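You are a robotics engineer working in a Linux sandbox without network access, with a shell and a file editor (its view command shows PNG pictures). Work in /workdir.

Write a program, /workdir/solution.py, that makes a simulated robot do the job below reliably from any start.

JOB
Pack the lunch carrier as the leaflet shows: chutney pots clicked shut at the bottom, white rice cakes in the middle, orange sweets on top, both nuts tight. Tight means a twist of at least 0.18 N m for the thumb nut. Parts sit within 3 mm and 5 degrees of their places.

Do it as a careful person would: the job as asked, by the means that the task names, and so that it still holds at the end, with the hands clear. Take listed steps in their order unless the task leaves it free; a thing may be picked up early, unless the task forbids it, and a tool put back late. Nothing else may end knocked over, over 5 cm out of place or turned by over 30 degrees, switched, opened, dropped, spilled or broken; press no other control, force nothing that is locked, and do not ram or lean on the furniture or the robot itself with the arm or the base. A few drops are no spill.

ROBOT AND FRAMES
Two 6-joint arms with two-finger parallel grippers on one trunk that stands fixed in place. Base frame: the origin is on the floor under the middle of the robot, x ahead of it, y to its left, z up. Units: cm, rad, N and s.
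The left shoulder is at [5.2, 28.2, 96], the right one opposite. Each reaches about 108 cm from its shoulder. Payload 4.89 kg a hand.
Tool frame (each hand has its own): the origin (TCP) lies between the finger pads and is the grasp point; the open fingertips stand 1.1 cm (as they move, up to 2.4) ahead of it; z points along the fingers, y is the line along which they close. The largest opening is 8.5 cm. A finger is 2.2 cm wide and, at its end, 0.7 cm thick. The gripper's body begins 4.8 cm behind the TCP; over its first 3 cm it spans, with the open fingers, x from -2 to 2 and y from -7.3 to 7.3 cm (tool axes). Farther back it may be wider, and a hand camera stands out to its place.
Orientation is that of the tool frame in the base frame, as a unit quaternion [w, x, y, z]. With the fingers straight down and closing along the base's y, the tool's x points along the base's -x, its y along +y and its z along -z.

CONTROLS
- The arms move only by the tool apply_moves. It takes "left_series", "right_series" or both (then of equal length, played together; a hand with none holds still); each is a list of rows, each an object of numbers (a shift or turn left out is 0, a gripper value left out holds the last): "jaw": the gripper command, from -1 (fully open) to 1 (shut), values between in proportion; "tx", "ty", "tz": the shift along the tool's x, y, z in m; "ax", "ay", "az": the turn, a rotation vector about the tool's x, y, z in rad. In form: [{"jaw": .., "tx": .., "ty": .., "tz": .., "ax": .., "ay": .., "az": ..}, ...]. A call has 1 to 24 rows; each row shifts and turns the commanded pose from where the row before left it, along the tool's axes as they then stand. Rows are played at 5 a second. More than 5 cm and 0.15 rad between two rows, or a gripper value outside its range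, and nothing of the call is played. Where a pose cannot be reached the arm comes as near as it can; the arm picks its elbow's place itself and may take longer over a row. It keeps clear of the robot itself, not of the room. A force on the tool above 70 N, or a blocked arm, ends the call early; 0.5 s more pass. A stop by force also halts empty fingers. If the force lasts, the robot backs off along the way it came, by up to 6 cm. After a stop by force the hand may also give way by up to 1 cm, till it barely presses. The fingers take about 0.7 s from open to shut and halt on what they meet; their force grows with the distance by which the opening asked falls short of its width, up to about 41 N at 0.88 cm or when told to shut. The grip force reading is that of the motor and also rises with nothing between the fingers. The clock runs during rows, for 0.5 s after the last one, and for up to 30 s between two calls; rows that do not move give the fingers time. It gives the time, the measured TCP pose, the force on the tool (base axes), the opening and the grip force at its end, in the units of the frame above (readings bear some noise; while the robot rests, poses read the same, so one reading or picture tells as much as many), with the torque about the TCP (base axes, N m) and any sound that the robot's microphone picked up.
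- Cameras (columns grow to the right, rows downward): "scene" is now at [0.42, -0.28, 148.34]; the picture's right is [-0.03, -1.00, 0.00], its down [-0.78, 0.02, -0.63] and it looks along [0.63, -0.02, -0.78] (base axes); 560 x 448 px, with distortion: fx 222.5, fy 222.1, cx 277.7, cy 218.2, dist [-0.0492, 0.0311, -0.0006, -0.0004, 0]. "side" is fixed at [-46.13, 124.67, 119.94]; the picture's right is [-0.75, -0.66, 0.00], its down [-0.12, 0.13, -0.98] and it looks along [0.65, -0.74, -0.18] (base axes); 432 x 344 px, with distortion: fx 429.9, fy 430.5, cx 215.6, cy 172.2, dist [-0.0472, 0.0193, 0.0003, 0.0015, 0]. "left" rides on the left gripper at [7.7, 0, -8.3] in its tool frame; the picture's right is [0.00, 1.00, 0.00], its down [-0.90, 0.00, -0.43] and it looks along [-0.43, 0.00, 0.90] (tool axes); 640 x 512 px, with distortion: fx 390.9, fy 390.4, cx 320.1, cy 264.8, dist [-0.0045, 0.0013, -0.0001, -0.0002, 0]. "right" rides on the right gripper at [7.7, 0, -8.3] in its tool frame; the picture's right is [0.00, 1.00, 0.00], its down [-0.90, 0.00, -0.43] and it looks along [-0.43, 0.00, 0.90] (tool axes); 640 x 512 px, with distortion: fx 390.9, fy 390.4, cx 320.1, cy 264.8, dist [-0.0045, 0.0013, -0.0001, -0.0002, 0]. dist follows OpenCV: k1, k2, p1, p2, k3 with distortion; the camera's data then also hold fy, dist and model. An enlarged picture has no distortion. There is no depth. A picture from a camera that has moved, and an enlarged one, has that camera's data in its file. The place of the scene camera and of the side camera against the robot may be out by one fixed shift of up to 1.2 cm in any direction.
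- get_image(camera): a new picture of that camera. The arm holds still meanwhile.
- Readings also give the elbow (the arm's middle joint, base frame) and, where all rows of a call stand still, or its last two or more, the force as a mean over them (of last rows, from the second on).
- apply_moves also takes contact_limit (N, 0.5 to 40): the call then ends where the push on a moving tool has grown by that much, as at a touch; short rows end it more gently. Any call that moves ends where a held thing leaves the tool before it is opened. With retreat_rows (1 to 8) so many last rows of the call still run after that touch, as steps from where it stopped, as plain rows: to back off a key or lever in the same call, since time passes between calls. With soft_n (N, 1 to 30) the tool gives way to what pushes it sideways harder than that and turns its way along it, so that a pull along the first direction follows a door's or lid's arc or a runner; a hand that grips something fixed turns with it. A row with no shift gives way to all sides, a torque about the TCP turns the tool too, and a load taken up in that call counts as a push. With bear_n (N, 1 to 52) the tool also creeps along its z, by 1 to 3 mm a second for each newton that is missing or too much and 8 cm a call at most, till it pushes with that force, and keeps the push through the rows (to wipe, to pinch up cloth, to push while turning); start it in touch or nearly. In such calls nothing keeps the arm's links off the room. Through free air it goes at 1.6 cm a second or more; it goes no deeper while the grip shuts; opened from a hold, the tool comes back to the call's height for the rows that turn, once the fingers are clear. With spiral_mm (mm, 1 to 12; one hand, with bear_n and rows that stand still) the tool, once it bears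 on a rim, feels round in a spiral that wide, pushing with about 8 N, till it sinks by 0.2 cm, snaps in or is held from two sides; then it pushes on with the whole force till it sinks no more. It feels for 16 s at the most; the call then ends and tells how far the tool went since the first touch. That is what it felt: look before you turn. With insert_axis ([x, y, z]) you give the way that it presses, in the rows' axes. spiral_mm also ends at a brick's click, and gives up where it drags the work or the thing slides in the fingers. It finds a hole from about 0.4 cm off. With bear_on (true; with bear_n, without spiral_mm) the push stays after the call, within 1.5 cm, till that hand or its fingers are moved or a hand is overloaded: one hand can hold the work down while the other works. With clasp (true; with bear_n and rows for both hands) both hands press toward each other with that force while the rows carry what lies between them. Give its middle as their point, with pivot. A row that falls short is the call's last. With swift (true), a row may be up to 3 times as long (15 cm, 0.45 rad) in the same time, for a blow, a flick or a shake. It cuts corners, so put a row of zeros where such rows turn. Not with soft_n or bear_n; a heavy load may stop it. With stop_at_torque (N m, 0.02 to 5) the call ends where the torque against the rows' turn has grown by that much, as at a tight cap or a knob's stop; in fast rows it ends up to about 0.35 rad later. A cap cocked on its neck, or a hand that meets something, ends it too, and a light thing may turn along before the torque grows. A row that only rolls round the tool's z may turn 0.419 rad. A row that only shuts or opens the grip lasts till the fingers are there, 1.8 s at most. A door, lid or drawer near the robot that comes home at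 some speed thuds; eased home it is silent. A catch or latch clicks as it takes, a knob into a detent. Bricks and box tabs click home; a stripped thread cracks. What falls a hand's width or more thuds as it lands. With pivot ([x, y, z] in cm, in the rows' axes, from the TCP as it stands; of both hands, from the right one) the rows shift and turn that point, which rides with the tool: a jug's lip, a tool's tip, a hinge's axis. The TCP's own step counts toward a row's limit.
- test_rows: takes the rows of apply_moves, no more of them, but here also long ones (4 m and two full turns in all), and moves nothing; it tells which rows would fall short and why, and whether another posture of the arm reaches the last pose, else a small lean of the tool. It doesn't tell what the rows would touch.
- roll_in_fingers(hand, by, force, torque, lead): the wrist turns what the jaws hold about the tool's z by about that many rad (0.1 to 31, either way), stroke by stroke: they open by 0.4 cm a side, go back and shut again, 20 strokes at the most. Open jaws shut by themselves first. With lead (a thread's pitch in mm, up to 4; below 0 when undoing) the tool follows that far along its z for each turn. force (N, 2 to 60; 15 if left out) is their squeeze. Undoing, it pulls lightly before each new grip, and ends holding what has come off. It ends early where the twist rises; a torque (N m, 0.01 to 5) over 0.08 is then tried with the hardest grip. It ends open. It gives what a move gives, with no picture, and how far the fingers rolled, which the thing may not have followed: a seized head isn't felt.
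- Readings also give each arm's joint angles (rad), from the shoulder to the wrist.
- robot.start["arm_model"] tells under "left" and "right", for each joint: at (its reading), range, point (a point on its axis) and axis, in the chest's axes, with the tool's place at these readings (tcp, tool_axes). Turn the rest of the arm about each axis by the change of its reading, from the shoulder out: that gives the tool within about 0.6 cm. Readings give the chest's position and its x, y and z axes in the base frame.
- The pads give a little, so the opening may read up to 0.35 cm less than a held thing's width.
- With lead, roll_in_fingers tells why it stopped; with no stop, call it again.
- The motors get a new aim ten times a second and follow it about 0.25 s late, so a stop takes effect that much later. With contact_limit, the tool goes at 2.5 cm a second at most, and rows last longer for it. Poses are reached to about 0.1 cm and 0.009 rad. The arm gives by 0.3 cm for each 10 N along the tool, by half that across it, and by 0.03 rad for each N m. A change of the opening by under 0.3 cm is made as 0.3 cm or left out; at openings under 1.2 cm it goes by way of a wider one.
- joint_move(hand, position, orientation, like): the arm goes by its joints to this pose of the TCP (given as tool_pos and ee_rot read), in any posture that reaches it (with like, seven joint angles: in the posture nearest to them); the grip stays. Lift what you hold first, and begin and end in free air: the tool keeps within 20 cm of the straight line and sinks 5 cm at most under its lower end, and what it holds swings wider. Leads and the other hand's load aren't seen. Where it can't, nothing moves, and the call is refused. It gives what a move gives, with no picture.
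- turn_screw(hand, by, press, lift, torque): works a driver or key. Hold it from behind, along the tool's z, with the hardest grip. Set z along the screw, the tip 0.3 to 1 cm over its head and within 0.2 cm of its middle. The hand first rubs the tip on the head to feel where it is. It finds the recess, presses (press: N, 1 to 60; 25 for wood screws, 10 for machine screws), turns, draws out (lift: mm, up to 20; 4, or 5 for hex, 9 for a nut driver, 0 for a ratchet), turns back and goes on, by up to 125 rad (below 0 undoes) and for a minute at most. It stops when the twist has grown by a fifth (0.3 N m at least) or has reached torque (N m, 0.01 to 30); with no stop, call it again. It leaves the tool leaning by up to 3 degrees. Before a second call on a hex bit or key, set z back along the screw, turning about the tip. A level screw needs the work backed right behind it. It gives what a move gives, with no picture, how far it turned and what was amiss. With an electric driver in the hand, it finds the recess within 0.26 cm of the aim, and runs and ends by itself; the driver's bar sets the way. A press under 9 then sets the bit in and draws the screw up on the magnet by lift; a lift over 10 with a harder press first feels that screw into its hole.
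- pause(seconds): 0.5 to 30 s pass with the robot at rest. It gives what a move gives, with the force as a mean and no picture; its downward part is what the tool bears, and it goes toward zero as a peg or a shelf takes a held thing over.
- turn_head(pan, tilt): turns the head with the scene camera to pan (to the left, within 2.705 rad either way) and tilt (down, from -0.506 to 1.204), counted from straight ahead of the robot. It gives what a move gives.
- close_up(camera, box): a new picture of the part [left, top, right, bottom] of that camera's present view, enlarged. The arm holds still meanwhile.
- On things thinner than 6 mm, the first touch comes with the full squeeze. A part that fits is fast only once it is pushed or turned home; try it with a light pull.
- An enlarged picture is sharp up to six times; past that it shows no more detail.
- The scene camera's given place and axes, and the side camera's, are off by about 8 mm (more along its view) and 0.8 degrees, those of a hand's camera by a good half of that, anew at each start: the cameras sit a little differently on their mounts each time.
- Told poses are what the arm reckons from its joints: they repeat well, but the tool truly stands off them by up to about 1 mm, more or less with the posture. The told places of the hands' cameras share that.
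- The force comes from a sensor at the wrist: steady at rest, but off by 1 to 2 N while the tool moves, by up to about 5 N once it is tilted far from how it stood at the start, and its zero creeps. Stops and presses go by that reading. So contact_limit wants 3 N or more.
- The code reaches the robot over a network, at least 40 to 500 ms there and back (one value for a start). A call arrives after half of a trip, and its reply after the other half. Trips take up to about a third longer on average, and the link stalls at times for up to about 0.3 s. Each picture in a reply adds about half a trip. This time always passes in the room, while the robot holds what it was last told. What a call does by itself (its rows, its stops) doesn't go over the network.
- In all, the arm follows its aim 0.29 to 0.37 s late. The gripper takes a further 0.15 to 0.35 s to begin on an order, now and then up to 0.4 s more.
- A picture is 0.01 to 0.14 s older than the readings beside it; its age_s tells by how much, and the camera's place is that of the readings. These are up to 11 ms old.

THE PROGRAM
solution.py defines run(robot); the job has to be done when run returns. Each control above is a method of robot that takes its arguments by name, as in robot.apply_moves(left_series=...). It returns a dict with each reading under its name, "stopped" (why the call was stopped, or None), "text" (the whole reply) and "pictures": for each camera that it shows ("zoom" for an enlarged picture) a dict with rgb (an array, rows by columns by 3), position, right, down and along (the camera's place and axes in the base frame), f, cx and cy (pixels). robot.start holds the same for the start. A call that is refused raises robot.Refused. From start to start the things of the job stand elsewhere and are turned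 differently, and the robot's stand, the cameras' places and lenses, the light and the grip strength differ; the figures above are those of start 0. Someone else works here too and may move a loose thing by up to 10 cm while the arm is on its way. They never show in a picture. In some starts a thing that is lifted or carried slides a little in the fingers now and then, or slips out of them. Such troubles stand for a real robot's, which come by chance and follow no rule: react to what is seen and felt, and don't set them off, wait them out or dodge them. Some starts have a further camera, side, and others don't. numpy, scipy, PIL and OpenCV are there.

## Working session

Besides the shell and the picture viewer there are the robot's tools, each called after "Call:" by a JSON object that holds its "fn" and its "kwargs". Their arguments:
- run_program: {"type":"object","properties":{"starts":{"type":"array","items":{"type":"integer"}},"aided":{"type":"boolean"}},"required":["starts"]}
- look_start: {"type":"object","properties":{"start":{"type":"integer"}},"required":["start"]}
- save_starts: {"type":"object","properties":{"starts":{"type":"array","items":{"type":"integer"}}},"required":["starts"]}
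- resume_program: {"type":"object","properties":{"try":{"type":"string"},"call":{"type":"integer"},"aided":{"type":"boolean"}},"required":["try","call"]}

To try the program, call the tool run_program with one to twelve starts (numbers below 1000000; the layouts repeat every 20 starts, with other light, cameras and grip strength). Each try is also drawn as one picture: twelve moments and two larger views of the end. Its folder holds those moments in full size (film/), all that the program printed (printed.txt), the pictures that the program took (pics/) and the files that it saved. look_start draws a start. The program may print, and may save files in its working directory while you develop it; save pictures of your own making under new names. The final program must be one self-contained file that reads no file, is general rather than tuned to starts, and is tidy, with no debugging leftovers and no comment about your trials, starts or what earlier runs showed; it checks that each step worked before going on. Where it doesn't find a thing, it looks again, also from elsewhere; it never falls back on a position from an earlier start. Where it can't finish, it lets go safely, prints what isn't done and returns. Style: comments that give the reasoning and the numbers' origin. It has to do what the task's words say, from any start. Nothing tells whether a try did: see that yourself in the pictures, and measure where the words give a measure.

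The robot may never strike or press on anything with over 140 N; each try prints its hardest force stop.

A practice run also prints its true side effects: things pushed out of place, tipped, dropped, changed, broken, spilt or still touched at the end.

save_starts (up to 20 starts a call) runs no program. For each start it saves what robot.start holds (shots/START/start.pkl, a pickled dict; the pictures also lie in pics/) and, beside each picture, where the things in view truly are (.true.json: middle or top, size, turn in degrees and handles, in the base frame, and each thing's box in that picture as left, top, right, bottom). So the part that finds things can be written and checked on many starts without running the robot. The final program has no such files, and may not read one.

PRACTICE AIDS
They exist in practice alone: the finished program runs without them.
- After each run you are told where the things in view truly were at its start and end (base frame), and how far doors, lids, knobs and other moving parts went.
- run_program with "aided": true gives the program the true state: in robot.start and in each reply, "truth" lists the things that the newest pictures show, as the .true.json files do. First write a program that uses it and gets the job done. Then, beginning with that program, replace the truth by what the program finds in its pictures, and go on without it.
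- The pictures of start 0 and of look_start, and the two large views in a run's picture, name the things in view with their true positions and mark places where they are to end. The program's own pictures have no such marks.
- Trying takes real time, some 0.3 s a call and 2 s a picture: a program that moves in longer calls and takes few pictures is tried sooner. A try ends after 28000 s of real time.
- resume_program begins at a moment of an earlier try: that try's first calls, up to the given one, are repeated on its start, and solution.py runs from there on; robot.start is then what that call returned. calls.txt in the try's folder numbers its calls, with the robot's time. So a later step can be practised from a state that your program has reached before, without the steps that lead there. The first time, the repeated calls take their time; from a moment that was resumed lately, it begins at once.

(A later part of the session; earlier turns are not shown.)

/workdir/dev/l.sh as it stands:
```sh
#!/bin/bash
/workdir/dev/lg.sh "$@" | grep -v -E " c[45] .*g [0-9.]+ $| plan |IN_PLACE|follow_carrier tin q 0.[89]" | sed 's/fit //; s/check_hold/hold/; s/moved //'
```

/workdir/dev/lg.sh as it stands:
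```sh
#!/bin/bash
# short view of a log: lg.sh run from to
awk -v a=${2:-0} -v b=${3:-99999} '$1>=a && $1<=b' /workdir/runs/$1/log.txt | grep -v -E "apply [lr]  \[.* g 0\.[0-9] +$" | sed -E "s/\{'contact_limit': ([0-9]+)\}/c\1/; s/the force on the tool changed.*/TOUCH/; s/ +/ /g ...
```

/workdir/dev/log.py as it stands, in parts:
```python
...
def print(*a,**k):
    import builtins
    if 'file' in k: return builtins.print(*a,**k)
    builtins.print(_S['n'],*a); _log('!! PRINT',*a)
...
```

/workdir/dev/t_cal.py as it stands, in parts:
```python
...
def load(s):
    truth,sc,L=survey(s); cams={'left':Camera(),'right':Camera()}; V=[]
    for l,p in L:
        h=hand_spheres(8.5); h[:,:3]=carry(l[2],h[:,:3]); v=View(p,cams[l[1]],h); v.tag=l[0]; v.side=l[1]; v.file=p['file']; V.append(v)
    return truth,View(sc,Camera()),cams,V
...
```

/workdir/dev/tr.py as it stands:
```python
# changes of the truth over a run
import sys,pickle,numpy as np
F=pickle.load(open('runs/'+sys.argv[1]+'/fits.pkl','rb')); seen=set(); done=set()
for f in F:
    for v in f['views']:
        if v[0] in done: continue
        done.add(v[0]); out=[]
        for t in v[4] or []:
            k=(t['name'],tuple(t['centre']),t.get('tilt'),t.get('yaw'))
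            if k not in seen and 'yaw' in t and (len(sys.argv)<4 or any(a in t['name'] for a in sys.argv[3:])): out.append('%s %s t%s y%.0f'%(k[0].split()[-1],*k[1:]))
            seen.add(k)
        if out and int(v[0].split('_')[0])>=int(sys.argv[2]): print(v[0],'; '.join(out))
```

```bash
cd /workdir && dev/l.sh 027_start1 40 330 | cut -c1-150
```

```text
41 mount [-0.13 -0.25 0.38] z 74.01642697206448
41 TAKE_STOCK
41 found 18 leaflet[86.6 3.7 74] tray[79 -31 74] tin[58.7 11 74] tin[44.8 0.5 74] tin[60.6 -15 74] frame[71.9 -3.4 74] carrier lid[95.3 -20.3 74] hand
41 DO_STEP tin frame
45 see tin q 0.89 [-0.02 0.01 0] [0 0 0.1] err [-0.04 0.02 0.03] yaw -0.1
50 l [56.56 -19.56 78.56] F [-0.4 -0.2 0.6] w 0.45 g 30.0 
52 hold tin q 0.80 [0.02 0.06 0] [0 0 0.4] err [0.02 0.02 0.06] yaw 0.2
52 hold tin q 0.81 [0.03 0.06 -0.02] [0.2 -0.1 0.4] err [0.01 0.02 0.05] yaw 0.3
54 hold tin q 0.83 [0.04 0.03 0] err [0.02 0.08 0.07] yaw 0.2
54 hold tin q 0.83 [0.05 0.04 -0.01] [0.3 -0.1 0] err [0.02 0.08 0.06] yaw 0.3
55 see frame q 0.84 [0.03 0.02 0] err [-0.01 0.06 0.03] yaw 0.3
59 hold tin q 0.82 [-0.02 0 0] [0 0 0.1] err [0.05 0.02 0.07] yaw 0.3
59 hold tin q 0.83 [-0.01 0.01 -0.04] [0.3 -0.1 0] err [0.05 0.02 0.03] yaw 0.3
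64 l c3 [67.95 -8.13 79.14] F [-0.1 0.7 1.2] w 0.45 g 30.0 TOUCH
69 see tin q 1.00 [-0.02 -0.09 0] err [0.02 0.11 0.03] yaw 0.3
69 see frame q 0.86 [0.01 -0.02 0] [0 0 -0.2] err [-0.01 0.04 0.03] yaw 0.1
69 DO_STEP chutney pot tin
73 see chutney pot q 1.00 [0 -0.05 0] err [0 0 0.08]
77 r [71.42 -25.23 77.7] F [0.2 0.7 1.3] w 3.99 g 17.8 
79 hold chutney pot q 1.00 [0 -0.01 0] err [-0.01 0.01 0.1]
79 hold chutney pot q 1.00 [0.01 -0.01 -0.01] err [-0.01 0 0.09]
81 hold chutney pot q 1.00 [0.05 -0.01 0] err [0.02 -0.09 0.01]
81 hold chutney pot q 1.00 [0.02 -0.01 0.04] err [0 -0.11 0.05]
82 see tin q 0.98 [0.08 -0.04 0] err [0.06 0.03 0.03] yaw 0.3
86 hold chutney pot q 0.93 [0.01 0.03 0] err [0 0 0.01]
86 hold chutney pot q 0.93 [-0.05 0.03 0.07] err [-0.04 -0.04 0.08]
91 r c3 [73.82 -1.35 78.31] F [0.0 0.8 2.9] w 3.99 g 17.4 
96 see tin q 0.94 [-0.03 0.02 0] err [0.05 0.06 0.03] yaw 0.3
96 see chutney pot q 0.95 [-0.01 0.07 0] err [0.05 0.06 0.08]
96 see frame q 0.79 [-0.05 -0.02 0] [0 0 0.2] err [-0.03 0.01 0.03] yaw 0.3
96 DO_STEP chutney pot tin
99 see chutney pot q 1.00 [-0.05 -0.08 0] err [-0.03 -0.01 0.08]
104 r [79.0 -21.35 77.7] F [0.8 0.3 0.7] w 3.99 g 17.5 
106 hold chutney pot q 1.00 [-0.03 -0.03 0] err [-0.02 -0.06 0]
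106 hold chutney pot q 1.00 [-0.07 -0.03 0.04] err [-0.05 -0.08 0.05]
108 hold chutney pot q 0.99 [-0.07 -0.04 0] err [0 -0.08 0]
108 hold chutney pot q 0.99 [-0.08 -0.04 0.02] err [-0.02 -0.09 0.02]
109 see tin q 0.95 [0.02 -0.08 0] err [0.01 -0.02 0.03] yaw 0.2
114 hold chutney pot q 1.00 [0.08 0 0] err [-0.01 -0.05 0]
114 hold chutney pot q 0.99 [0.03 0.01 0.06] err [-0.04 -0.08 0.06]
119 r c3 [69.9 -5.81 78.3] F [0.6 0.4 0.8] w 3.99 g 17.8 TOUCH
124 see tin q 0.98 [0.02 0.1 0] [0 0 0.1] err [0.09 0.05 0.03] yaw 0.3
124 see chutney pot q 0.82 [-0.02 0.12 0] err [0.02 0.02 0.08]
124 see frame q 0.59 [-0.01 0.01 0] [0 0 -0.1] err [0 0.01 0.03] yaw 0.2
124 DO_STEP pot lid chutney pot
127 see pot lid q 0.99 [-0.15 -0.06 0] err [-0.01 -0.09 0.03]
132 r [82.11 -13.2 76.49] F [0.3 0.6 0.8] w 4.65 g 18.4 
134 hold pot lid q 0.96 [0.01 -0.02 0] err [-0.03 -0.1 0]
134 hold pot lid q 0.95 [0.02 -0.02 -0.01] err [-0.03 -0.09 -0.01]
136 hold pot lid q 0.93 [-0.04 -0.03 0] err [-0.04 -0.07 0.06]
136 hold pot lid q 0.92 [-0.03 -0.03 -0.02] err [-0.03 -0.06 0.05]
137 see tin q 0.98 [0.01 -0.06 0] err [0.06 -0.01 0.03] yaw 0.3
137 see chutney pot q 1.00 [0 -0.03 0] err [0.04 -0.03 0.08]
142 hold pot lid q 0.91 [-0.03 0.01 0] err [-0.04 -0.07 0.03]
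142 hold pot lid q 0.89 [0 0.01 -0.05] err [-0.02 -0.04 -0.02]
147 r c3 [73.87 -1.31 79.4] F [0.6 1.0 3.1] w 4.65 g 17.7 
152 see tin q 0.94 [-0.03 0.04 0] err [0.06 0.05 0.03] yaw 0.2
152 see pot lid q 0.89 [0 0.09 0] err [0 0.03 0.03]
152 see frame q 0.62 [0 0 -0.1] err [-0.03 0 0.03] yaw 0.1
153 r [72.68 -2.94 99.71] F [0.0 0.6 0.0] w 0.0 g 26.8 
157 r c25 [74.01 -1.23 80.39] F [-0.5 0.0 3.8] w 0.0 g 23.6 snap TOUCH
158 DO_STEP pot lid chutney pot
161 see pot lid q 1.00 [-0.1 -0.1 0] err [-0.06 -0.1 0.03]
165 r [89.26 -7.55 76.6] F [0.7 0.5 0.3] w 4.58 g 18.5 
167 hold pot lid q 0.98 [-0.02 -0.06 0] err [-0.05 -0.13 0.04]
167 hold pot lid q 0.98 [0 -0.06 -0.02] err [-0.03 -0.12 0.02]
169 hold pot lid q 0.83 [0 -0.01 0] err [-0.08 -0.15 -0.05]
169 hold pot lid q 0.81 [0.04 -0.01 -0.04] err [-0.06 -0.13 -0.09]
170 see tin q 0.95 [0.05 -0.03 0] [0 0 -0.2] err [-0.02 -0.01 0.03] yaw 0.1
170 see chutney pot q 0.98 [0 -0.02 0] err [-0.01 -0.05 0.08]
174 hold pot lid q 0.84 [0.03 0.01 0] err [-0.08 -0.01 -0.04]
174 hold pot lid q 0.84 [0.07 0.01 -0.04] err [-0.05 0.03 -0.08]
179 r c3 [69.84 -5.93 79.5] F [0.9 0.3 2.9] w 4.58 g 18.4 
184 see tin q 0.95 [-0.02 0.07 0] [0 0 0.1] err [0.01 0.07 0.03] yaw 0.2
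184 see pot lid q 0.89 [-0.02 0.03 0] err [-0.01 -0.01 0.03]
184 see frame q 0.69 [-0.03 -0.04 0] err [-0.02 0 0.03] yaw 0.2
185 r [72.5 -2.8 99.54] F [0.3 -0.1 0.1] w 0.0 g 26.9 
190 r c25 [69.9 -5.84 80.39] F [1.0 0.9 3.5] w 0.0 g 22.9 snap TOUCH
191 DO_STEP tin frame
191 SET_ASIDE handle
195 see handle q 0.90 [0.02 -0.01 0] err [0.03 0.08 0.08] yaw 0.1
200 l [79.3 3.65 79.83] F [0.3 0.6 0.2] w 1.36 g 32.8 
202 hold handle q 0.93 [0.01 0.02 0] [0 0 0.2] err [0.02 0.02 0.04] tilt 1 yaw 0.3
202 hold handle q 0.95 [0 -0.05 -0.01] [-0.7 0.3 -0.3] err [0 -0.01 0.03] tilt 1 yaw -0.2
204 hold handle q 0.87 [0.02 0 0] [0 0 -0.1] err [0.01 -0.02 0.01] yaw -0.5
204 hold handle q 0.87 [0.02 0 -0.01] [0.1 0.2 -0.2] err [0.01 -0.03 0] yaw -0.5
209 l c3 [58.16 -15.13 79.81] F [0.2 0.9 0.1] w 1.36 g 32.4 TOUCH
214 see tin q 0.90 [-0.02 0.01 0] err [0.03 0.02 0.03] yaw 0.3
219 l [40.06 -3.21 78.63] F [-0.4 0.3 0.2] w 0.45 g 29.9 
221 hold tin q 0.84 [0.02 0.02 0] [0 0 0.4] err [-0.02 0.03 -0.02] yaw -0.3
221 hold tin q 0.82 [0.01 0.01 -0.02] [0.1 0.1 0.4] err [0 0.04 -0.04] yaw -0.2
223 hold tin q 0.80 [0.02 -0.02 0] err [-0.03 0.09 0] yaw 0.2
223 hold tin q 0.79 [0.02 -0.01 0.01] err [-0.03 0.08 0.01] yaw 0.2
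224 see tin q 0.86 [-0.04 0.01 0] err [-0.01 0 0.03] yaw 0.2
224 see frame q 0.62 [-0.01 -0.01 0] err [-0.02 0.04 0.03] yaw 0.2
228 hold tin q 0.80 [0 0.02 0] [0 0 0.1] err [0.06 -0.03 0] yaw 0.3
228 hold tin q 0.81 [-0.01 0.03 0.01] [0.1 0.1 0] err [0.06 -0.04 0.02] yaw 0.2
233 l c3 [67.99 -7.91 83.3] F [0.4 0.1 0.7] w 0.45 g 29.7 TOUCH
238 see tin q 0.99 [-0.04 0.11 0] err [0.04 0.06 0.03] yaw 0.2
238 see frame q 0.80 [0 -0.01 0] err [-0.01 0.03 0.03] yaw 0.1
238 DO_STEP rice cake tin
242 see rice cake q 0.97 [-0.04 -0.07 0] err [-0.06 -0.06 0.03]
247 r [75.88 -33.7 77.28] F [0.2 1.0 0.8] w 4.44 g 2.4 the held thing left the tool; the commanded pose i
248 r [75.88 -33.71 77.28] F [0.2 1.1 0.6] w 4.44 g 2.2 
250 hold rice cake q 0.63 [-0.01 0.06 0] err [-0.09 0.1 0]
250 hold rice cake q 0.82 [0.23 -0.05 -0.32] err [0.17 0.03 -0.31]
252 hold rice cake q 0.53 [0.01 -0.02 0] err [-0.08 0.06 0]
252 hold rice cake q 0.78 [0.25 -0.13 -0.32] err [0.17 0.16 -0.32]
253 see tin q 0.93 [0.06 -0.04 0] err [0.06 -0.01 0.03] yaw 0.2
257 hold rice cake q 0.58 [0.03 0.01 0] err [0.17 0.19 -0.34]
257 hold rice cake q 0.51 [-0.07 0.02 0.15] err [0.09 0.12 -0.19]
262 r c3 [73.79 -1.31 82.18] F [0.5 0.7 -0.3] w 4.44 g 1.9 
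267 see tin q 0.98 [-0.06 0.02 0] err [0.03 0.04 0.03] yaw 0.1
267 see rice cake q 0.91 [-0.05 -0.01 0] err [-0.03 0.08 0.03]
267 see frame q 0.58 [-0.03 -0.02 0] [0 0 0.2] err [-0.06 0.01 0.03] yaw 0.3
267 DO_STEP rice cake tin
270 see rice cake q 0.91 [-0.08 -0.04 0] err [-0.01 -0.04 0.03]
273 r [81.98 -28.56 77.22] F [0.3 0.6 1.0] w 4.41 g 2.2 
275 hold rice cake q 0.66 [0.03 -0.07 0] err [0.09 -0.06 0.03]
275 hold rice cake q 0.86 [0.2 -0.01 -0.25] err [0.15 0.11 -0.22]
277 hold rice cake q 0.79 [0.03 0.02 0] err [0.17 0.15 -0.26]
277 hold rice cake q 0.78 [0.02 0.02 0.02] err [0.17 0.15 -0.24]
278 see tin q 0.92 [0.04 -0.02 0] err [0.04 -0.01 0.03] yaw 0.1
280 r c4 [69.86 -5.86 86.68] F [0.6 0.9 0.5] w 4.41 g 2.0 the held thing left the tool; the commanded pose i
280 !! PRINT right arm: stopped in row 4 (right hand): the held thing left the tool; the commanded pose is now the measured one; looking again
280 RECOVER
282 hold rice cake q 0.80 [-0.03 0.01 0] err [0.12 0.08 -0.19]
282 hold rice cake q 0.82 [0 0 -0.04] err [0.15 0.1 -0.23]
287 r c3 [81.87 -28.79 77.41] F [-0.3 0.7 0.2] w 4.41 g 1.7 
289 SURVEY
309 TAKE_STOCK
309 found 18 frame[71.9 -3.5 74] leaflet[86.6 3.7 74] tray[79 -31 74] tin[58.7 11 74] carrier lid[95.3 -20.3 74] handle[58.1 -15 74] sweet[84 -36.9 74
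312 see tin q 0.98 [0.03 -0.03 0] err [0.02 0.01 0.03] yaw 0.2
312 see rice cake q 0.88 [0.08 -0.12 0] err [-3.96 -4.56 0.03]
312 see frame q 0.66 [-0.03 0.01 0] err [-0.04 0 0.03] yaw 0.1
312 DO_STEP tin frame
316 see tin q 0.91 [-0.04 0 0] [0 0 0.1] err [-0.03 -0.02 0.03] yaw 0.5
321 l [53.93 7.21 78.61] F [0.3 0.3 0.0] w 0.45 g 29.5 
323 hold tin q 0.83 [0.01 0.07 0] [0 0 0.2] err [0.02 0.05 -0.01] yaw -0.4
323 hold tin q 0.83 [0.01 0.08 -0.01] [0.1 0 0.1] err [0.02 0.05 -0.01] yaw -0.4
325 hold tin q 0.81 [0.03 -0.01 0] [0 0 0.2] err [-0.02 0.02 0.06] yaw 0.4
325 hold tin q 0.80 [0.03 -0.01 -0.04] [0.2 0 0.1] err [-0.01 0.03 0.02] yaw 0.4
326 see tin q 0.83 [-0.02 0.02 0] [0 0 -0.2] err [0.02 0.03 0.03] yaw -0.0
326 see frame q 0.62 [0 0.01 0] err [-0.02 0.02 0.03] yaw -0.1
330 hold tin q 0.85 [0 0.02 0] err [-0.04 0.06 0.05] yaw -0.1
330 hold tin q 0.82 [0 0.01 -0.05] [0.3 0 -0.1] err [-0.03 0.07 0.01] yaw -0.1
```

```bash
cd /workdir && dev/l.sh 027_start11 41 150 | cut -c1-150; python3 dev/tr.py 027_start11 42 tin pot | cut -c1-220 | head -40
```

```text
41 mount [0.06 0.2 -0.42] z 74.0078596316735
41 TAKE_STOCK
41 found 17 tray[84.9 -26.2 74] tin[47.5 2.5 74] tin[61.7 14.6 74] tin[65.1 -11.6 74] frame[76.3 0.7 74] carrier lid[106.3 -11 74] handle[79.2 13.8 74
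41 DO_STEP tin frame
45 see tin q 0.04 [0.09 0.7 0] [0 0 6.9] err [0.37 -5.97 -0.02] yaw 6.5
45 !! PRINT the tin is not where it was; looking again
45 RECOVER
47 SURVEY
66 TAKE_STOCK
66 found 17 frame[76.3 0.7 74] tray[84.9 -26.2 74] tin[47.5 2.5 74] tin[61.7 14.6 74] tin[64.1 -5.9 74] carrier lid[106.2 -10.9 74] handle[79.2 13.8 7
69 see tin q 0.15 [0.03 0.24 0] [0 0 -3.3] err [12.42 6.82 0.58] yaw -2.1
73 see tin q 0.86 [-0.06 0.07 0] [0 0 -0.1] err [-0.03 0.02 -0.02] yaw 0.4
78 l [59.49 -9.93 78.51] F [0.3 -0.2 0.0] w 0.46 g 34.7 
80 hold tin q 0.84 [-0.02 0.02 0] [0 0 0.2] err [-0.02 0.09 -0.03] yaw 0.6
80 hold tin q 0.84 [-0.02 0 -0.06] [0.1 0 0.1] err [-0.01 0.1 -0.09] yaw 0.5
82 hold tin q 0.79 [0.01 0 0] err [0.02 0.02 0.02] yaw 0.1
82 hold tin q 0.83 [0.03 -0.01 -0.07] [0.2 -0.2 0] err [0.02 0.04 -0.05] yaw 0.0
83 see frame q 0.91 [0.07 -0.03 0] err [-0.05 0.11 -0.02] yaw 0.3
88 hold tin q 0.83 [0.01 0 0] err [-0.08 0.01 -0.01] tilt 1 yaw 0.1
88 hold tin q 0.85 [0.02 -0.02 -0.08] [0.2 -0.2 0] err [-0.06 0.03 -0.09] tilt 1 yaw 0.0
93 l c3 [71.86 -3.29 79.1] F [-1.3 0.3 0.9] w 0.46 g 35.1 TOUCH
98 see tin q 0.97 [-0.06 0.07 0] [0 0 -0.1] err [-0.04 0.1 -0.02] yaw 0.1
98 see frame q 0.86 [0 -0.01 0] [0 0 -0.2] err [-0.06 0.1 -0.02] yaw 0.0
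98 DO_STEP chutney pot tin
102 see chutney pot q 1.00 [0.03 -0.05 0] err [0.07 0.12 0.03]
106 r [76.45 -23.78 77.66] F [0.0 0.3 1.1] w 3.91 g 17.8 
108 hold chutney pot q 0.94 [-0.03 0.05 0] err [0.03 0.16 -0.01]
108 hold chutney pot q 0.94 [-0.07 0.06 0.06] err [-0.02 0.18 0.05]
110 hold chutney pot q 0.82 [-0.18 -0.03 0] err [-0.21 0.03 0.41]
110 hold chutney pot q 0.99 [-0.01 -0.04 -0.35] err [-0.08 0.14 0.06]
111 see tin q 0.96 [-0.03 0.07 0] [0 0 0.1] err [0 0.17 -0.02] yaw 0.2
115 hold chutney pot q 0.79 [-0.02 -0.03 0] err [-0.18 0 0.45]
115 hold chutney pot q 0.92 [0.15 -0.03 -0.35] err [-0.05 0.11 0.1]
120 r c3 [78.79 2.86 78.68] F [0.1 -0.3 1.1] w 3.91 g 17.4 TOUCH
120 !! PRINT the chutney pot does not go down; looking again
120 RECOVER
122 hold chutney pot q 0.78 [-0.02 0.09 0] err [-0.18 0.24 0.35]
122 hold chutney pot q 0.93 [0.15 0.05 -0.31] err [-0.02 0.16 0.04]
127 r c3 [76.7 -23.86 78.1] F [0.0 0.2 1.1] w 3.91 g 17.8 TOUCH
127 !! TROUBLE in recover the chutney pot does not go down
127 !! PRINT the chutney pot does not go down; looking again
127 RECOVER
129 hold chutney pot q 0.82 [0.01 -0.02 0] err [-0.21 0.26 0.41]
129 hold chutney pot q 0.93 [0.19 -0.06 -0.32] err [-0.04 0.19 0.09]
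134 r c3 [76.68 -23.84 78.11] F [0.2 -0.5 1.4] w 3.91 g 18.0 TOUCH
134 !! TROUBLE in recover the chutney pot does not go down
134 !! PRINT the chutney pot does not go down; looking again
134 RECOVER
136 hold chutney pot q 0.79 [-0.04 0.04 0] err [-0.2 0.27 0.45]
136 hold chutney pot q 0.93 [0.18 -0.03 -0.35] err [0 0.16 0.1]
141 r c3 [76.73 -23.97 78.1] F [0.6 0.3 0.3] w 3.91 g 17.9 TOUCH
141 !! TROUBLE in recover the chutney pot does not go down
141 !! PRINT the chutney pot does not go down; looking again
141 !! TROUBLE in do_step the chutney pot could not be put on
141 !! PRINT TROUBLE the chutney pot could not be put on
141 real 327 s
045_left tin (64.1, -6.0, 76.2) t0 y130
080_left tin (64.1, -6.1, 78.2) t0 y130
082_left tin (76.3, 0.8, 93.6) t0 y131
088_left tin (76.4, 0.6, 88.5) t1 y131
098_left tin (76.4, 0.6, 76.8) t0 y131
108_right pot (76.4, -23.9, 77.7) t0 y136
110_right pot (78.7, 2.4, 81.9) t0 y-173
115_right pot (78.8, 2.7, 76.9) t0 y-173
122_right pot (76.6, -24.0, 80.9) t0 y136
129_right pot (76.6, -24.1, 80.8) t0 y136
136_right pot (76.5, -24.1, 80.8) t0 y136
```

```bash
cd /workdir && dev/l.sh 027_start15 41 300 | cut -c1-130 | grep -v -E "see (tin|frame) q (0.[6-9]|1)" ; python3 dev/tr.py 027_start15 42 tin pot | cut -c1-220 | head -60
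```

```text
41 mount [-0.39 0.32 -0.03] z 74.02604392972624
41 TAKE_STOCK
41 found 18 leaflet[83.5 5.8 74] tray[75.6 -29.1 74] tin[43.4 3.2 74] tin[54.4 13.4 74] tin[57.1 -11.5 74] frame[68.9 1.5 74] carr
41 DO_STEP tin frame
49 l [38.67 -0.73 78.47] F [-0.9 0.5 1.5] w 0.44 g 32.5 
51 hold tin q 0.86 [-0.03 0.08 0] err [-0.08 0.02 0] yaw 0.0
51 hold tin q 0.86 [-0.04 0.06 -0.07] [0 0 -0.2] err [-0.06 0.02 -0.07] yaw -0.2
53 hold tin q 0.86 [-0.01 0.01 0] [0 0 -0.1] err [-0.1 -0.08 -0.04] yaw -0.1
53 hold tin q 0.88 [0 -0.02 -0.07] [0.1 -0.1 -0.2] err [-0.08 -0.06 -0.11] yaw -0.2
57 hold tin q 0.85 [0 0.03 0] [0 0 0.1] err [-0.04 -0.04 -0.04] yaw 0.5
57 hold tin q 0.89 [0 0.01 -0.07] [0.1 0 0] err [-0.02 -0.03 -0.11] yaw 0.4
60 l c3 [64.76 -2.86 79.06] F [0.3 -0.2 -0.2] w 0.44 g 32.9 TOUCH
65 DO_STEP chutney pot tin
69 see chutney pot q 1.00 [0.04 0.04 0] err [0.08 0 0.02]
74 r [72.89 -20.63 77.65] F [0.4 -0.2 0.5] w 3.92 g 16.7 
76 hold chutney pot q 1.00 [0 -0.01 0] err [0.08 0 0.03]
76 hold chutney pot q 0.99 [-0.08 0 0.11] err [0 0.02 0.14]
78 hold chutney pot q 0.96 [0.01 -0.02 0] err [0.06 0.01 0.02]
78 hold chutney pot q 0.96 [-0.05 -0.03 0.09] err [0.02 -0.04 0.11]
84 hold chutney pot q 0.93 [-0.03 -0.01 0] err [0.02 0.04 0.01]
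84 hold chutney pot q 0.93 [-0.12 -0.01 0.11] err [-0.04 -0.02 0.12]
87 r c3 [71.01 3.79 78.26] F [-0.1 -0.5 0.6] w 3.92 g 17.0 
92 see chutney pot q 0.98 [-0.03 -0.08 0] err [-0.03 -0.01 0.02]
92 DO_STEP chutney pot tin
95 see chutney pot q 1.00 [0.01 0.04 0] err [0.06 -0.06 0.02]
100 r [68.28 -24.64 77.63] F [0.4 -0.7 0.8] w 4.0 g 20.6 
102 hold chutney pot q 0.97 [0 0.14 0] err [0.04 -0.08 -0.07]
102 hold chutney pot q 0.97 [-0.09 0.14 0.12] err [-0.04 -0.03 0.05]
103 r [67.57 -12.87 83.98] F [0.2 -0.3 0.2] w 3.72 g 0.2 the held thing left the tool; the commanded pose i
103 !! PRINT right arm: stopped in row 8 (right hand): the held thing left the tool; the commanded pose is now the measured one; l
103 RECOVER
105 SURVEY
125 TAKE_STOCK
125 found 17 frame[68.9 1.5 74] tray[75.6 -29.2 74] tin[54.4 13.4 74] tin[57.1 -11.5 74] carrier lid[94.5 -18 74] handle[76.2 6.9 
128 see chutney pot q 0.39 [0.04 0.61 0] err [-3.69 -3.93 0.02]
131 see chutney pot q 0.55 [-0.03 0.14 0] err [-0.43 0.33 -0.68] tilt 29
136 r [67.18 -17.47 77.19] F [-0.2 -1.1 -0.1] w 4.0 g 20.3 
138 hold chutney pot q 0.49 [-0.06 -0.02 0] err [-0.38 0.42 -0.67] tilt 29
138 hold chutney pot q 0.47 [0.09 -0.01 -0.29] err [-0.29 0.31 -0.96] tilt 29
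140 hold chutney pot q 0.44 [-0.1 -0.04 0] err [-0.42 -0.46 -0.67] tilt 29
140 hold chutney pot q 0.43 [0.07 -0.02 -0.32] err [-0.31 -0.32 -0.99] tilt 29
145 hold chutney pot q 0.46 [-0.05 -0.04 0] err [-0.35 -0.37 -0.72] tilt 29
145 hold chutney pot q 0.45 [0.12 -0.05 -0.31] err [-0.24 -0.26 -1.03] tilt 29
150 r c3 [66.87 -0.61 78.19] F [-0.1 -0.6 0.9] w 4.0 g 20.5 TOUCH
155 see chutney pot q 0.89 [0.01 0.66 0] err [-0.03 -0.05 0.02]
155 !! PRINT the chutney pot is not in its place; looking again
155 RECOVER
157 SURVEY
178 TAKE_STOCK
178 found 17 frame[68.9 1.5 74] leaflet[83.5 5.7 74] tray[75.5 -29.1 74] tin[54.4 13.4 74] tin[57.1 -11.5 74] carrier lid[94.5 -18
181 see chutney pot q 0.80 [0.03 0.73 0] err [-0.02 -0.05 0.02]
184 see chutney pot q 0.96 [0.04 0.02 0] err [-0.01 -0.01 0.02]
189 r [67.45 -0.06 78.17] F [0.9 -0.9 0.6] w 3.96 g 20.1 
191 hold chutney pot q 0.93 [0.01 0.02 0] err [-0.02 0.08 -0.04]
191 hold chutney pot q 0.93 [-0.05 0.03 0.07] err [-0.06 0.04 0.03]
193 hold chutney pot q 0.91 [-0.01 -0.01 0] err [0.05 0.07 0.02] tilt 1
193 hold chutney pot q 0.91 [-0.07 -0.01 0.08] err [0 0.03 0.1] tilt 1
199 hold chutney pot q 0.99 [0.03 -0.01 0] err [-0.01 0.08 -0.09] tilt 1
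199 hold chutney pot q 0.99 [-0.05 -0.01 0.11] err [-0.07 0.02 0.02] tilt 1
204 r c3 [67.0 -0.55 78.17] F [0.7 -0.1 0.6] w 3.96 g 21.2 TOUCH
209 see chutney pot q 0.88 [0.05 -0.06 0] err [0.04 0.03 0.02]
209 DO_STEP pot lid chutney pot
212 see pot lid q 0.99 [0.06 0.04 0] err [0 -0.02 -0.03]
216 r [81.08 -9.4 76.5] F [0.0 -0.2 -0.1] w 4.6 g 17.5 
218 hold pot lid q 0.94 [0.04 0.03 0] err [0.01 0 -0.04]
218 hold pot lid q 0.94 [0.01 0.03 0.05] err [-0.02 -0.01 0.01]
220 hold pot lid q 0.92 [-0.04 -0.02 0] err [0.03 -0.03 0]
220 hold pot lid q 0.92 [-0.07 -0.03 0.05] err [0.01 -0.06 0.05]
221 see chutney pot q 0.98 [0 0 0] err [-0.03 0.02 0.02]
226 hold pot lid q 0.92 [-0.03 0 0] err [-0.01 -0.04 -0.05]
226 hold pot lid q 0.93 [-0.04 0 0.01] err [-0.01 -0.05 -0.04]
231 r c3 [71.01 3.71 79.44] F [0.7 -0.4 0.8] w 4.6 g 17.4 TOUCH
236 see pot lid q 0.95 [0.09 0.01 0] err [0.04 -0.04 -0.03]
237 r [69.23 2.5 99.59] F [0.7 0.6 -0.6] w 0.0 g 28.4 
242 r c25 [71.08 3.66 80.41] F [0.1 0.3 3.1] w 0.0 g 25.6 snap TOUCH
243 DO_STEP pot lid chutney pot
246 see pot lid q 1.00 [0.06 -0.05 0] err [-0.04 -0.01 -0.03]
251 r [87.94 -6.06 76.53] F [0.4 -0.1 0.5] w 4.6 g 17.7 
253 hold pot lid q 0.95 [0 -0.02 0] err [-0.03 -0.02 -0.08]
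253 hold pot lid q 0.94 [-0.05 -0.03 0.08] err [-0.05 -0.07 0]
254 r [66.81 -0.65 87.11] F [0.6 0.2 0.0] w 4.31 g 0.1 thud the held thing left the tool; the commanded pose i
254 !! PRINT right arm: stopped in row 19 (right hand): the held thing left the tool; the commanded pose is now the measured one; 
254 RECOVER
256 SURVEY
276 TAKE_STOCK
276 found 16 frame[68.9 1.5 74] tray[75.5 -29.1 74] tin[54.4 13.4 74] tin[57.1 -11.5 74] carrier lid[94.5 -18 74] handle[76.2 6.9 
279 see pot lid q 0.77 [0.1 -0.05 0] err [2.27 -2.69 -1.63] tilt 156
280 r [69.37 2.37 99.63] F [0.9 -0.6 0.2] w 0.0 g 25.5 
285 r c25 [66.97 -0.7 80.09] F [1.2 -0.1 1.2] w 0.0 g 26.0 TOUCH
287 r c40 [67.02 -0.69 80.06] F [-6.8 -4.4 28.8] w 0.0 g 25.4 
288 r c40 [67.02 -0.68 80.04] F [-11.7 -7.4 47.2] w 0.0 g 26.1 
289 !! TROUBLE in do_step the pot lid did not click
289 !! PRINT TROUBLE the pot lid did not click
289 real 629 s
051_left tin (43.3, 3.1, 78.2) t0 y-50
053_left tin (69.0, 1.6, 93.6) t0 y-44
057_left tin (68.9, 1.5, 88.4) t0 y-44
065_left tin (69.0, 1.6, 76.8) t0 y-44
076_right pot (72.8, -20.6, 77.7) t0 y135
078_right pot (70.8, 3.7, 82.4) t0 y-169
084_right pot (71.0, 3.7, 77.4) t0 y-169
092_right pot (71.0, 3.7, 76.3) t0 y-169
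102_right pot (68.3, -24.6, 77.8) t0 y-145
109_left pot (67.6, -17.8, 76.0) t29 y-134
138_right pot (67.5, -17.9, 78.0) t29 y-134
140_right pot (67.3, -0.2, 83.0) t29 y-38
145_right pot (67.2, -0.3, 78.1) t29 y-37
155_right pot (67.4, -0.1, 76.3) t0 y-35
191_right pot (67.4, -0.2, 78.4) t0 y-35
193_right pot (66.9, -0.6, 82.3) t1 y-35
199_right pot (67.0, -0.6, 77.4) t1 y-35
209_right pot (66.9, -0.7, 76.3) t0 y-34
218_right lid (81.1, -9.4, 76.6) t0 y137
220_right lid (70.8, 3.8, 81.6) t0 y174
226_right lid (71.0, 3.7, 79.1) t0 y174
236_right lid (71.0, 3.7, 77.5) t0 y174
246_right pot (67.0, -0.6, 76.3) t0 y-34; lid (71.0, 3.7, 77.4) t0 y174
253_right lid (88.0, -6.0, 76.6) t0 y134
260_left lid (64.7, 1.9, 79.1) t156 y-36
```

```bash
cd /workdir && grep -h "thumb nut q" runs/027_start[123]/log.txt runs/02[3-6]_start0/log.txt | cut -c1-140 | head -40; dev/l.sh 027_start17 195 240 | cut -c1-150
```

```text
 476 1016.2   fit see thumb nut q 0.54 moved [-0.03 -0.02  0.  ] [0. 0. 0.] err [-0.04  0.    0.08] tilt 0
 483 1028.5   fit check_hold thumb nut q 0.67 moved [-0.01  0.05  0.  ] [0. 0. 0.] err [-0.02  0.06  0.03] tilt 0
 483 1028.5   fit check_hold thumb nut q 0.65 moved [ 0.04  0.06 -0.06] [0. 0. 0.] err [ 0.03  0.04 -0.03] tilt 0
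 485 1034.0   fit check_hold thumb nut q 0.82 moved [0.02 0.   0.  ] [-0.  0.  0.] err [-0.05  0.05  0.  ] tilt 0
 485 1034.0   fit check_hold thumb nut q 0.84 moved [ 0.05  0.   -0.04] [-0.  0.  0.] err [-0.02  0.03 -0.04] tilt 0
 490 1041.1   fit check_hold thumb nut q 0.80 moved [ 0.   -0.02  0.  ] [-0. -0. -0.] err [-0.02  0.05 -0.01] tilt 0
 490 1041.1   fit check_hold thumb nut q 0.82 moved [ 0.04 -0.01 -0.05] [-0. -0. -0.] err [ 0.01  0.03 -0.06] tilt 0
 500 1060.5   fit see thumb nut q 0.76 moved [ 0.01 -0.01  0.  ] [ 0.  0. -0.] err [-0.06  0.07  0.08] tilt 0
 504 1072.3   fit see thumb nut q 0.39 moved [-0.04 -0.02  0.  ] [ 0.  0. -0.] err [-0.06  0.04  0.08] tilt 0
 528 1125.2   fit see thumb nut q 0.16 moved [ 0.43 -0.22  0.  ] [0. 0. 0.] err [-10.91   9.4    0.08] tilt 0
 532 1136.4   fit see thumb nut q 0.43 moved [-0.03 -0.03  0.  ] [ 0.  0. -0.] err [-0.04  0.03  0.08] tilt 0
 557 1195.2   fit see thumb nut q 0.13 moved [ 0.3  -0.08  0.  ] [0. 0. 0.] err [-10.97   9.49   0.08] tilt 0
 561 1206.3   fit see thumb nut q 0.46 moved [-0.07 -0.03  0.  ] [ 0.  0. -0.] err [-0.04  0.02  0.08] tilt 0
 585 1260.2   fit see thumb nut q 0.09 moved [-0.06  0.03  0.  ] [ 0.  0. -0.] err [-11.22   9.78   0.08] tilt 0
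 589 1272.2   fit see thumb nut q 0.44 moved [ 0.   -0.01  0.  ] [ 0.  0. -0.] err [-0.05  0.07  0.08] tilt 0
 484  818.8   fit see thumb nut q 0.16 moved [-0.04  0.01  0.  ] [0. 0. 0.] err [-0.02 -0.02  0.07] tilt 0
 508  864.4   fit see thumb nut q 0.14 moved [-0.26  0.    0.  ] [0. 0. 0.] err [  2.12 -29.4   14.67] tilt 0
 512  875.4   fit see thumb nut q 0.20 moved [-0.03  0.03  0.  ] [0. 0. 0.] err [-0.04 -0.    0.07] tilt 0
 536  918.5   fit see thumb nut q 0.16 moved [-0.42 -0.05  0.  ] [ 0.  0. -0.] err [  2.02 -29.31  14.67] tilt 0
 540  929.6   fit see thumb nut q 0.23 moved [-0.04 -0.01  0.  ] [0. 0. 0.] err [-0.01  0.02  0.07] tilt 0
 565  976.6   fit see thumb nut q 0.11 moved [-0.33 -0.03  0.  ] [ 0.  0. -0.] err [  1.96 -29.5   14.67] tilt 0
 569  987.4   fit see thumb nut q 0.49 moved [-0.07  0.    0.  ] [0. 0. 0.] err [-0.1   0.03  0.07] tilt 0
 415  776.1   fit see thumb nut q 0.43 moved [ 0.04 -0.02  0.  ] [ 0.  0. -0.] err [-0.02  0.04  0.06] tilt 0
 439  825.7   fit see thumb nut q 0.09 moved [ 0.08 -0.04  0.  ] [0. 0. 0.] err [  5.99 -35.3   14.66] tilt 0
 443  835.8   fit see thumb nut q 0.41 moved [0.06 0.02 0.  ] [ 0.  0. -0.] err [0.   0.08 0.06] tilt 0
 467  886.8   fit see thumb nut q 0.08 moved [0.05 0.07 0.  ] [0. 0. 0.] err [  5.97 -35.31  14.66] tilt 0
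 471  896.6   fit see thumb nut q 0.43 moved [0.01 0.01 0.  ] [ 0.  0. -0.] err [-0.03  0.07  0.06] tilt 0
 495  946.1   fit see thumb nut q 0.08 moved [ 0.06 -0.05  0.  ] [0. 0. 0.] err [  6.01 -35.27  14.66] tilt 0
 499  956.9   fit see thumb nut q 0.27 moved [ 0.03 -0.05  0.  ] [0. 0. 0.] err [ 0.08 -0.05  0.06] tilt 0
 422  713.5   fit pick thumb nut q 0.75 moved [-0.01  0.03  0.  ] [ 0.  0. -0.] err [-0.05 -0.    0.13] tilt 0
 429  723.5   fit check_hold thumb nut q 0.91 moved [-0.04 -0.02  0.  ] [-0. -0. -0.] err [-0.   -0.03  0.13] tilt 0
 429  723.5   fit check_hold thumb nut q 0.90 moved [-0.01 -0.02 -0.04] [-0. -0. -0.] err [ 0.02 -0.04  0.09] tilt 0
 431  727.0   fit check_hold thumb nut q 0.81 moved [ 0.02 -0.   -0.  ] [0. 0. 0.] err [-0.03  0.04  0.1 ] tilt 0
 431  727.0   fit check_hold thumb nut q 0.79 moved [ 0.03 -0.    0.  ] [0. 0. 0.] err [-0.03  0.04  0.1 ] tilt 0
 437  733.2   fit check_hold thumb nut q 0.66 moved [ 0.   -0.01 -0.  ] [-0. -0.  0.] err [-0.05  0.04  0.11] tilt 0
 437  733.2   fit check_hold thumb nut q 0.66 moved [ 0.04 -0.02 -0.04] [-0. -0.  0.] err [-0.03  0.01  0.07] tilt 0
 447  749.4   fit in_place thumb nut q 0.91 moved [-0.09  0.01  0.  ] [ 0.  0. -0.] err [ 0.08 -0.1   0.13] tilt 0
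 460  933.1   fit pick thumb nut q 0.68 moved [-0.02  0.05  0.  ] [0. 0. 0.] err [-0.02 -0.04  0.13] tilt 0
 467  942.7   fit check_hold thumb nut q 0.71 moved [-0.02 -0.02  0.  ] [-0. -0. -0.] err [-0.03 -0.06  0.09] tilt 0
 467  942.7   fit check_hold thumb nut q 0.70 moved [ 0.04 -0.02 -0.07] [-0. -0. -0.] err [ 0.03 -0.07  0.01] tilt 0
195 r c40 [74.91 -4.91 80.29] F [-8.4 -1.3 49.3] w 0.0 g 34.3 
196 DO_STEP tin frame
196 SET_ASIDE handle
200 see handle q 0.83 [0.12 -0.04 0] [0 0 -0.1] err [-0.02 -0.04 0.06] yaw 0.4
205 l [86.72 4.19 79.86] F [0.1 0.2 -0.1] w 1.36 g 43.3 
207 hold handle q 0.79 [0.05 -0.02 0] err [0.02 -0.06 0.07] yaw 0.4
207 hold handle q 0.90 [0.05 -0.05 -0.12] [0.2 0.3 -0.3] err [0.01 -0.1 -0.05] yaw 0.1
208 l [83.63 1.44 95.32] F [0.6 0.7 -0.8] w 0.0 g 35.5 thud the held thing left the tool; the commanded pose i
208 !! TROUBLE in set_aside left arm: stopped in row 7 (left hand): the held thing left the tool; the commanded pose is now the measured one
208 !! PRINT left arm: stopped in row 7 (left hand): the held thing left the tool; the commanded pose is now the measured one; looking again
208 RECOVER
210 SURVEY
211 !! TROUBLE in survey no clear way for the left arm
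211 !! TROUBLE in recover no clear way for the left arm
211 !! PRINT no clear way for the left arm; looking again
211 RECOVER
213 SURVEY
214 !! TROUBLE in survey no clear way for the left arm
214 !! TROUBLE in recover no clear way for the left arm
214 !! PRINT no clear way for the left arm; looking again
214 RECOVER
216 !! TROUBLE in recover left arm: out of reach
216 !! PRINT left arm: out of reach; looking again
216 !! TROUBLE in do_step the tin could not be put on
216 !! PRINT TROUBLE the tin could not be put on
216 real 429 s
```

```bash
cd /workdir && dev/l.sh 027_start17 125 195 | cut -c1-130 | grep -v -E "see (tin|frame)|hold"; S=300 python3 dev/cr.py 027_start1:476:nut 504:nut 483:nut 500:nut 027_start2:484:nut 027_start3:415:nut 027_start1:250:cake 275:cake
```

```text
127 see pot lid q 0.99 [-0.03 0.02 0] err [-0.04 0.15 0.01]
132 r [88.06 -11.74 76.53] F [-0.2 0.3 -0.3] w 4.6 g 17.1 
137 see chutney pot q 0.95 [-0.01 -0.02 0] err [-0.01 0.11 0.06]
147 r c3 [79.28 -1.11 79.47] F [-0.2 0.7 1.1] w 4.6 g 16.8 TOUCH
152 see pot lid q 0.94 [-0.07 0.06 0] err [-0.01 0.1 0.01]
153 r [77.37 -2.36 99.62] F [0.0 1.1 0.9] w 0.0 g 34.2 
158 r c25 [79.42 -1.05 80.4] F [-0.3 1.4 1.7] w 0.0 g 33.4 snap TOUCH
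159 DO_STEP pot lid chutney pot
159 SET_ASIDE pot lid
162 see pot lid q 0.98 [-0.01 -0.02 0] err [-0.07 0.02 0.01]
166 r [95.28 -6.28 76.8] F [-0.3 1.6 -3.2] w 4.55 g 16.5 
171 see chutney pot q 0.98 [0 -0.04 0] err [0.02 0.05 0.06]
181 r c3 [74.58 -5.3 79.72] F [-1.0 2.2 -1.9] Mz -0.11 w 4.55 g 16.4 TOUCH
186 see pot lid q 0.90 [-0.02 0.01 0] err [-0.09 0.07 0.01]
187 r [77.37 -2.33 99.7] F [-0.2 1.4 1.0] w 0.0 g 32.0 
192 r c25 [74.79 -5.02 80.52] F [-1.4 0.8 3.3] w 0.0 g 33.7 TOUCH
194 r c40 [74.79 -4.99 80.31] F [-6.9 -2.0 32.4] w 0.0 g 33.5 snap 
195 r c40 [74.91 -4.91 80.29] F [-8.4 -1.3 49.3] w 0.0 g 34.3 
```

View /workdir/tmp/m.png

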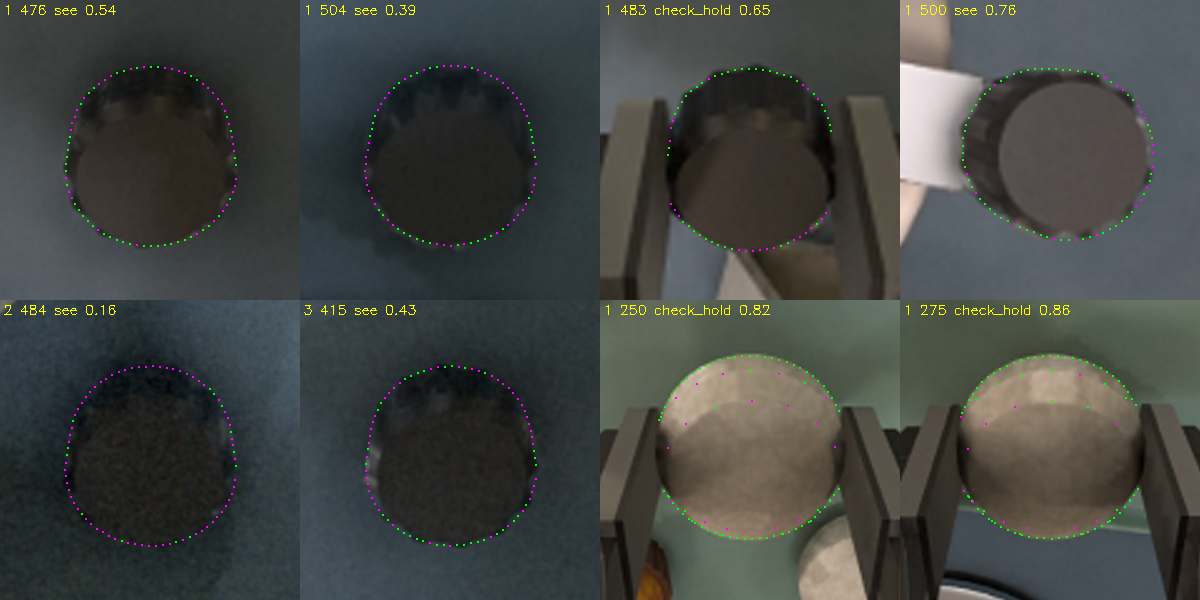

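```bash
cd /workdir && cat dev/t_cal.py dev/data.py dev/t_det.py dev/mont.py; python3 - <<'E'
import glob,json,collections
S=collections.defaultdict(collections.Counter)
for f in glob.glob('shots/*/pics/*.true.json')+glob.glob('shots/*/*.true.json'):
    d=json.load(open(f)); d=d if isinstance(d,list) else d.get('things',d)
    for t in d: S[t['name']][str(t.get('size'))]+=1
for k,v in S.items(): print(k,v.most_common(3))
E
nproc; free -g | head -2; df -h /workdir | tail -1
```

```text
import sys,time; sys.path.insert(0,'dev')
from data import *
globals().update(lib())
np.set_printoptions(precision=2,suppress=True,linewidth=200)
NAME={'frame':'carrier frame','tin':'lunch tin','handle':'carrier handle','sweet':'sweet ball'}
def load(s):
    truth,sc,L=survey(s); cams={'left':Camera(),'right':Camera()}; V=[]
    for l,p in L:
        h=hand_spheres(8.5); h[:,:3]=carry(l[2],h[:,:3]); v=View(p,cams[l[1]],h); v.tag=l[0]; v.side=l[1]; v.file=p['file']; V.append(v)
    return truth,View(sc,Camera()),cams,V
def err(part,truth):
    T=[t for t in truth if t['name']==NAME.get(part.kind.name,part.kind.name)]
    if not T: return np.r_[part.T[:3,3],np.degrees(heading(part.T))]
    t=min(T,key=lambda t:np.linalg.norm(t['centre'][:2]-part.T[:2,3]))
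    return np.r_[part.T[:3,3]-[*t['centre'][:2],t['foot_top_z'][0]],np.degrees(wrap(heading(part.T)-np.radians(t['yaw']),part.kind.period)) if part.kind.period else 0]
def draw(v,parts,k=1.5,others=()):
    im=cv2.resize(v.rgb,None,fx=k,fy=k,interpolation=cv2.INTER_CUBIC); m=cv2.resize(v.free,None,fx=k,fy=k); im[m==0,0]=im[m==0,0]//2+50
    for p in parts:
        _,px,n=outline(p,v,others)
        if len(px):
            for q,ok in zip(px,nearest_edges(v,px,n,1.5)[1]): cv2.circle(im,np.int32((q+.5)*k).tolist(),0 if k<2 else 1,(0,255,0) if ok else (255,0,255),-1)
    return im
def crop(v,p,half=3.2,size=240,others=(),dots=True):
    c=carry(p.T,(0,0,p.kind.height/2)); q=v.project(c); k=size/2/(half*v.focal[0]/carry(inv(v.T),c)[2])
    M=np.array([[k,0,size/2-k*q[0]],[0,k,size/2-k*q[1]]]); im=cv2.warpAffine(v.rgb,M,(size,size),flags=cv2.INTER_CUBIC)
    _,px,n=outline(p,v,others)
    if len(px) and dots:
        for a in px[::2]: cv2.circle(im,np.rint(M@[*a,1]).astype(int).tolist(),0,(255,0,255),-1)
    return im
if __name__=='__main__':
  for s in map(int,sys.argv[1:]):
    truth,sc,cams,V=load(s); t0=time.time()
    table=find_table([sc],75.); high=[v for v in V if v.tag=='high']
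    for c in cams.values(): c.table_tint=learn_table_tint([v for v in high if v.camera is c],table)
    pr=propose(TIN,high,table,5); tins=[Part(TIN,T) for _,T in pr[:3]]
    cs=list(cams.values())
    adjust(tins,high,(1,1,2,0,0,.2),(12,9,6,4,3,2),cameras=cs)
    [v.mask_fingers() for v in V]; tins=[t for t in tins if agreement(t,high)>.6]
    adjust(tins,[v for v in V if v.tag!='low'],(1,1,2,0,0,.2),(6,4,3,2,1.5,1.5),cameras=cs)
    z=np.mean([t.T[2,3] for t in tins]); tb=find_table(high,z)
    print(s,np.array([p[0] for p in pr]),'z %.2f'%z,'xy',np.array([err(t,truth)[:2] for t in tins]).ravel(),'q',np.array([agreement(t,V) for t in tins]),*[c.mount[:3,3] for c in cs],'%.1fs'%(time.time()-t0))
    if 0:print('    ',*[np.r_[t.T[:2,3],np.degrees(heading(t.T)),t.kind.blocks[0][2:4]].round(1) for t in(table,tb)],*[c.table_tint for c in cs])
    pickle.dump((z,[(c.mount,c.table_tint) for c in cs]),open(f'tmp/cal{s}.pkl','wb'))
  mont([draw(V[i],tins,1) for i in(0,2,5,12,14,17)],3)
import json,glob,pickle,numpy as np,cv2,os
def pic(f):
    j=json.load(open(f[:-4]+'.json')); j={k:(np.array(v) if isinstance(v,list) else v) for k,v in j.items()}
    j['rgb']=cv2.imread(f)[:,:,::-1].copy(); j['file']=f; return j
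def folder(s): return glob.glob(f'runs/01[234]_start{s}')[0]
def survey(s):
    d=folder(s); rect,truth,log=pickle.load(open(d+'/log.pkl','rb'))
    fs=[f for f in sorted(glob.glob(d+'/pics/*.png')) if '/000_' not in f]
    return truth,pic(fs[0]),[(l,pic(f)) for l,f in zip(log,fs[1:])]
def lib(*names):
    g={}
    src=''.join(open(f).read() for f in sorted(glob.glob('src/*.py')))
    open('tmp/lib.py','w').write(src); exec(compile(src,'tmp/lib.py','exec'),g); g.pop('__doc__',None); return g
def mont(ims,cols,out='tmp/m.png'):
    h=max(i.shape[0] for i in ims); w=max(i.shape[1] for i in ims)
    W=np.zeros((h*((len(ims)+cols-1)//cols),w*cols,3),np.uint8)
    for k,i in enumerate(ims):
        if i.ndim==2: i=np.dstack([i]*3)
        W[k//cols*h:k//cols*h+i.shape[0],k%cols*w:k%cols*w+i.shape[1]]=np.clip(i,0,255)
    cv2.imwrite(out,W[:,:,::-1])
import sys,time; sys.path.insert(0,'dev')
from t_cal import *
def loadc(s):
    truth,sc,cams,V=load(s); z,c=pickle.load(open(f'tmp/cal{s}.pkl','rb'))
    for cam,(m,t) in zip(cams.values(),c): cam.mount,cam.table_tint=m,t
    [v.mask_fingers() for v in V]
    return truth,V,find_table([v for v in V if v.tag=='high'],z)
if __name__=='__main__':
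  for s in map(int,sys.argv[1:]):
    truth,V,table=loadc(s); high=[v for v in V if v.tag=='high']; parts=[]; t0=time.time()
    for k in KINDS:
        out=[];c=[]
        for sc,T in propose(k,high,table,k.count+3):
            p=Part(k,T); q=locate(p,high,(.3,.3,.15,0,0,.05*(k.period>0)),parts); e=err(p,truth)
            c.append((q+sc,p)); out.append('%.2f/%.2f'%(sc,q)+(str(e) if np.hypot(*e[:2])<2 or (k in(TRAY,LEAFLET) and not out) else ''))
        parts+=[p for q,p in sorted(c,key=lambda a:-a[0])[:k.count]]
        print(s,k.name,*out)
    print(time.time()-t0)
  mont([draw(high[i],parts,1.5,parts) for i in(0,3,4,5)],2)
import sys
from PIL import Image, ImageDraw
# usage: mont.py out cols scale rot files...
out,cols,scale,rot=sys.argv[1],int(sys.argv[2]),float(sys.argv[3]),int(sys.argv[4])
fs=sys.argv[5:]
ims=[Image.open(f).convert('RGB').rotate(rot) for f in fs]
w=int(max(i.width for i in ims)*scale);h=int(max(i.height for i in ims)*scale)
rows=(len(ims)+cols-1)//cols
W=Image.new('RGB',(cols*w,rows*h))
for k,(f,i) in enumerate(zip(fs,ims)):
    i=i.resize((int(i.width*scale),int(i.height*scale)),Image.LANCZOS)
    ImageDraw.Draw(i).text((3,3),'/'.join(f.split('/')[-3::2]),fill=(255,255,0))
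    W.paste(i,((k%cols)*w,(k//cols)*h))
W.save(out)
carrier frame [('[16.8, 12.0, 14.9]', 80)]
lunch tin [('[16.8, 12.4, 4.4]', 240)]
carrier lid [('[16.8, 12.5, 2.4]', 80)]
carrier handle [('[17.0, 2.2, 5.3]', 80)]
chutney pot [('[4.0, 4.0, 2.7]', 160)]
rice cake [('[4.8, 4.7, 2.4]', 160)]
sweet ball [('[4.2, 4.1, 3.3]', 160)]
pot lid [('[4.6, 4.6, 1.2]', 160)]
thumb nut [('[2.6, 2.6, 1.9]', 160)]
2
               total        used        free      shared  buff/cache   available
Mem:               3           0           3           0           0           3
/dev/vda        252G  2.4G   79G   3% /
```

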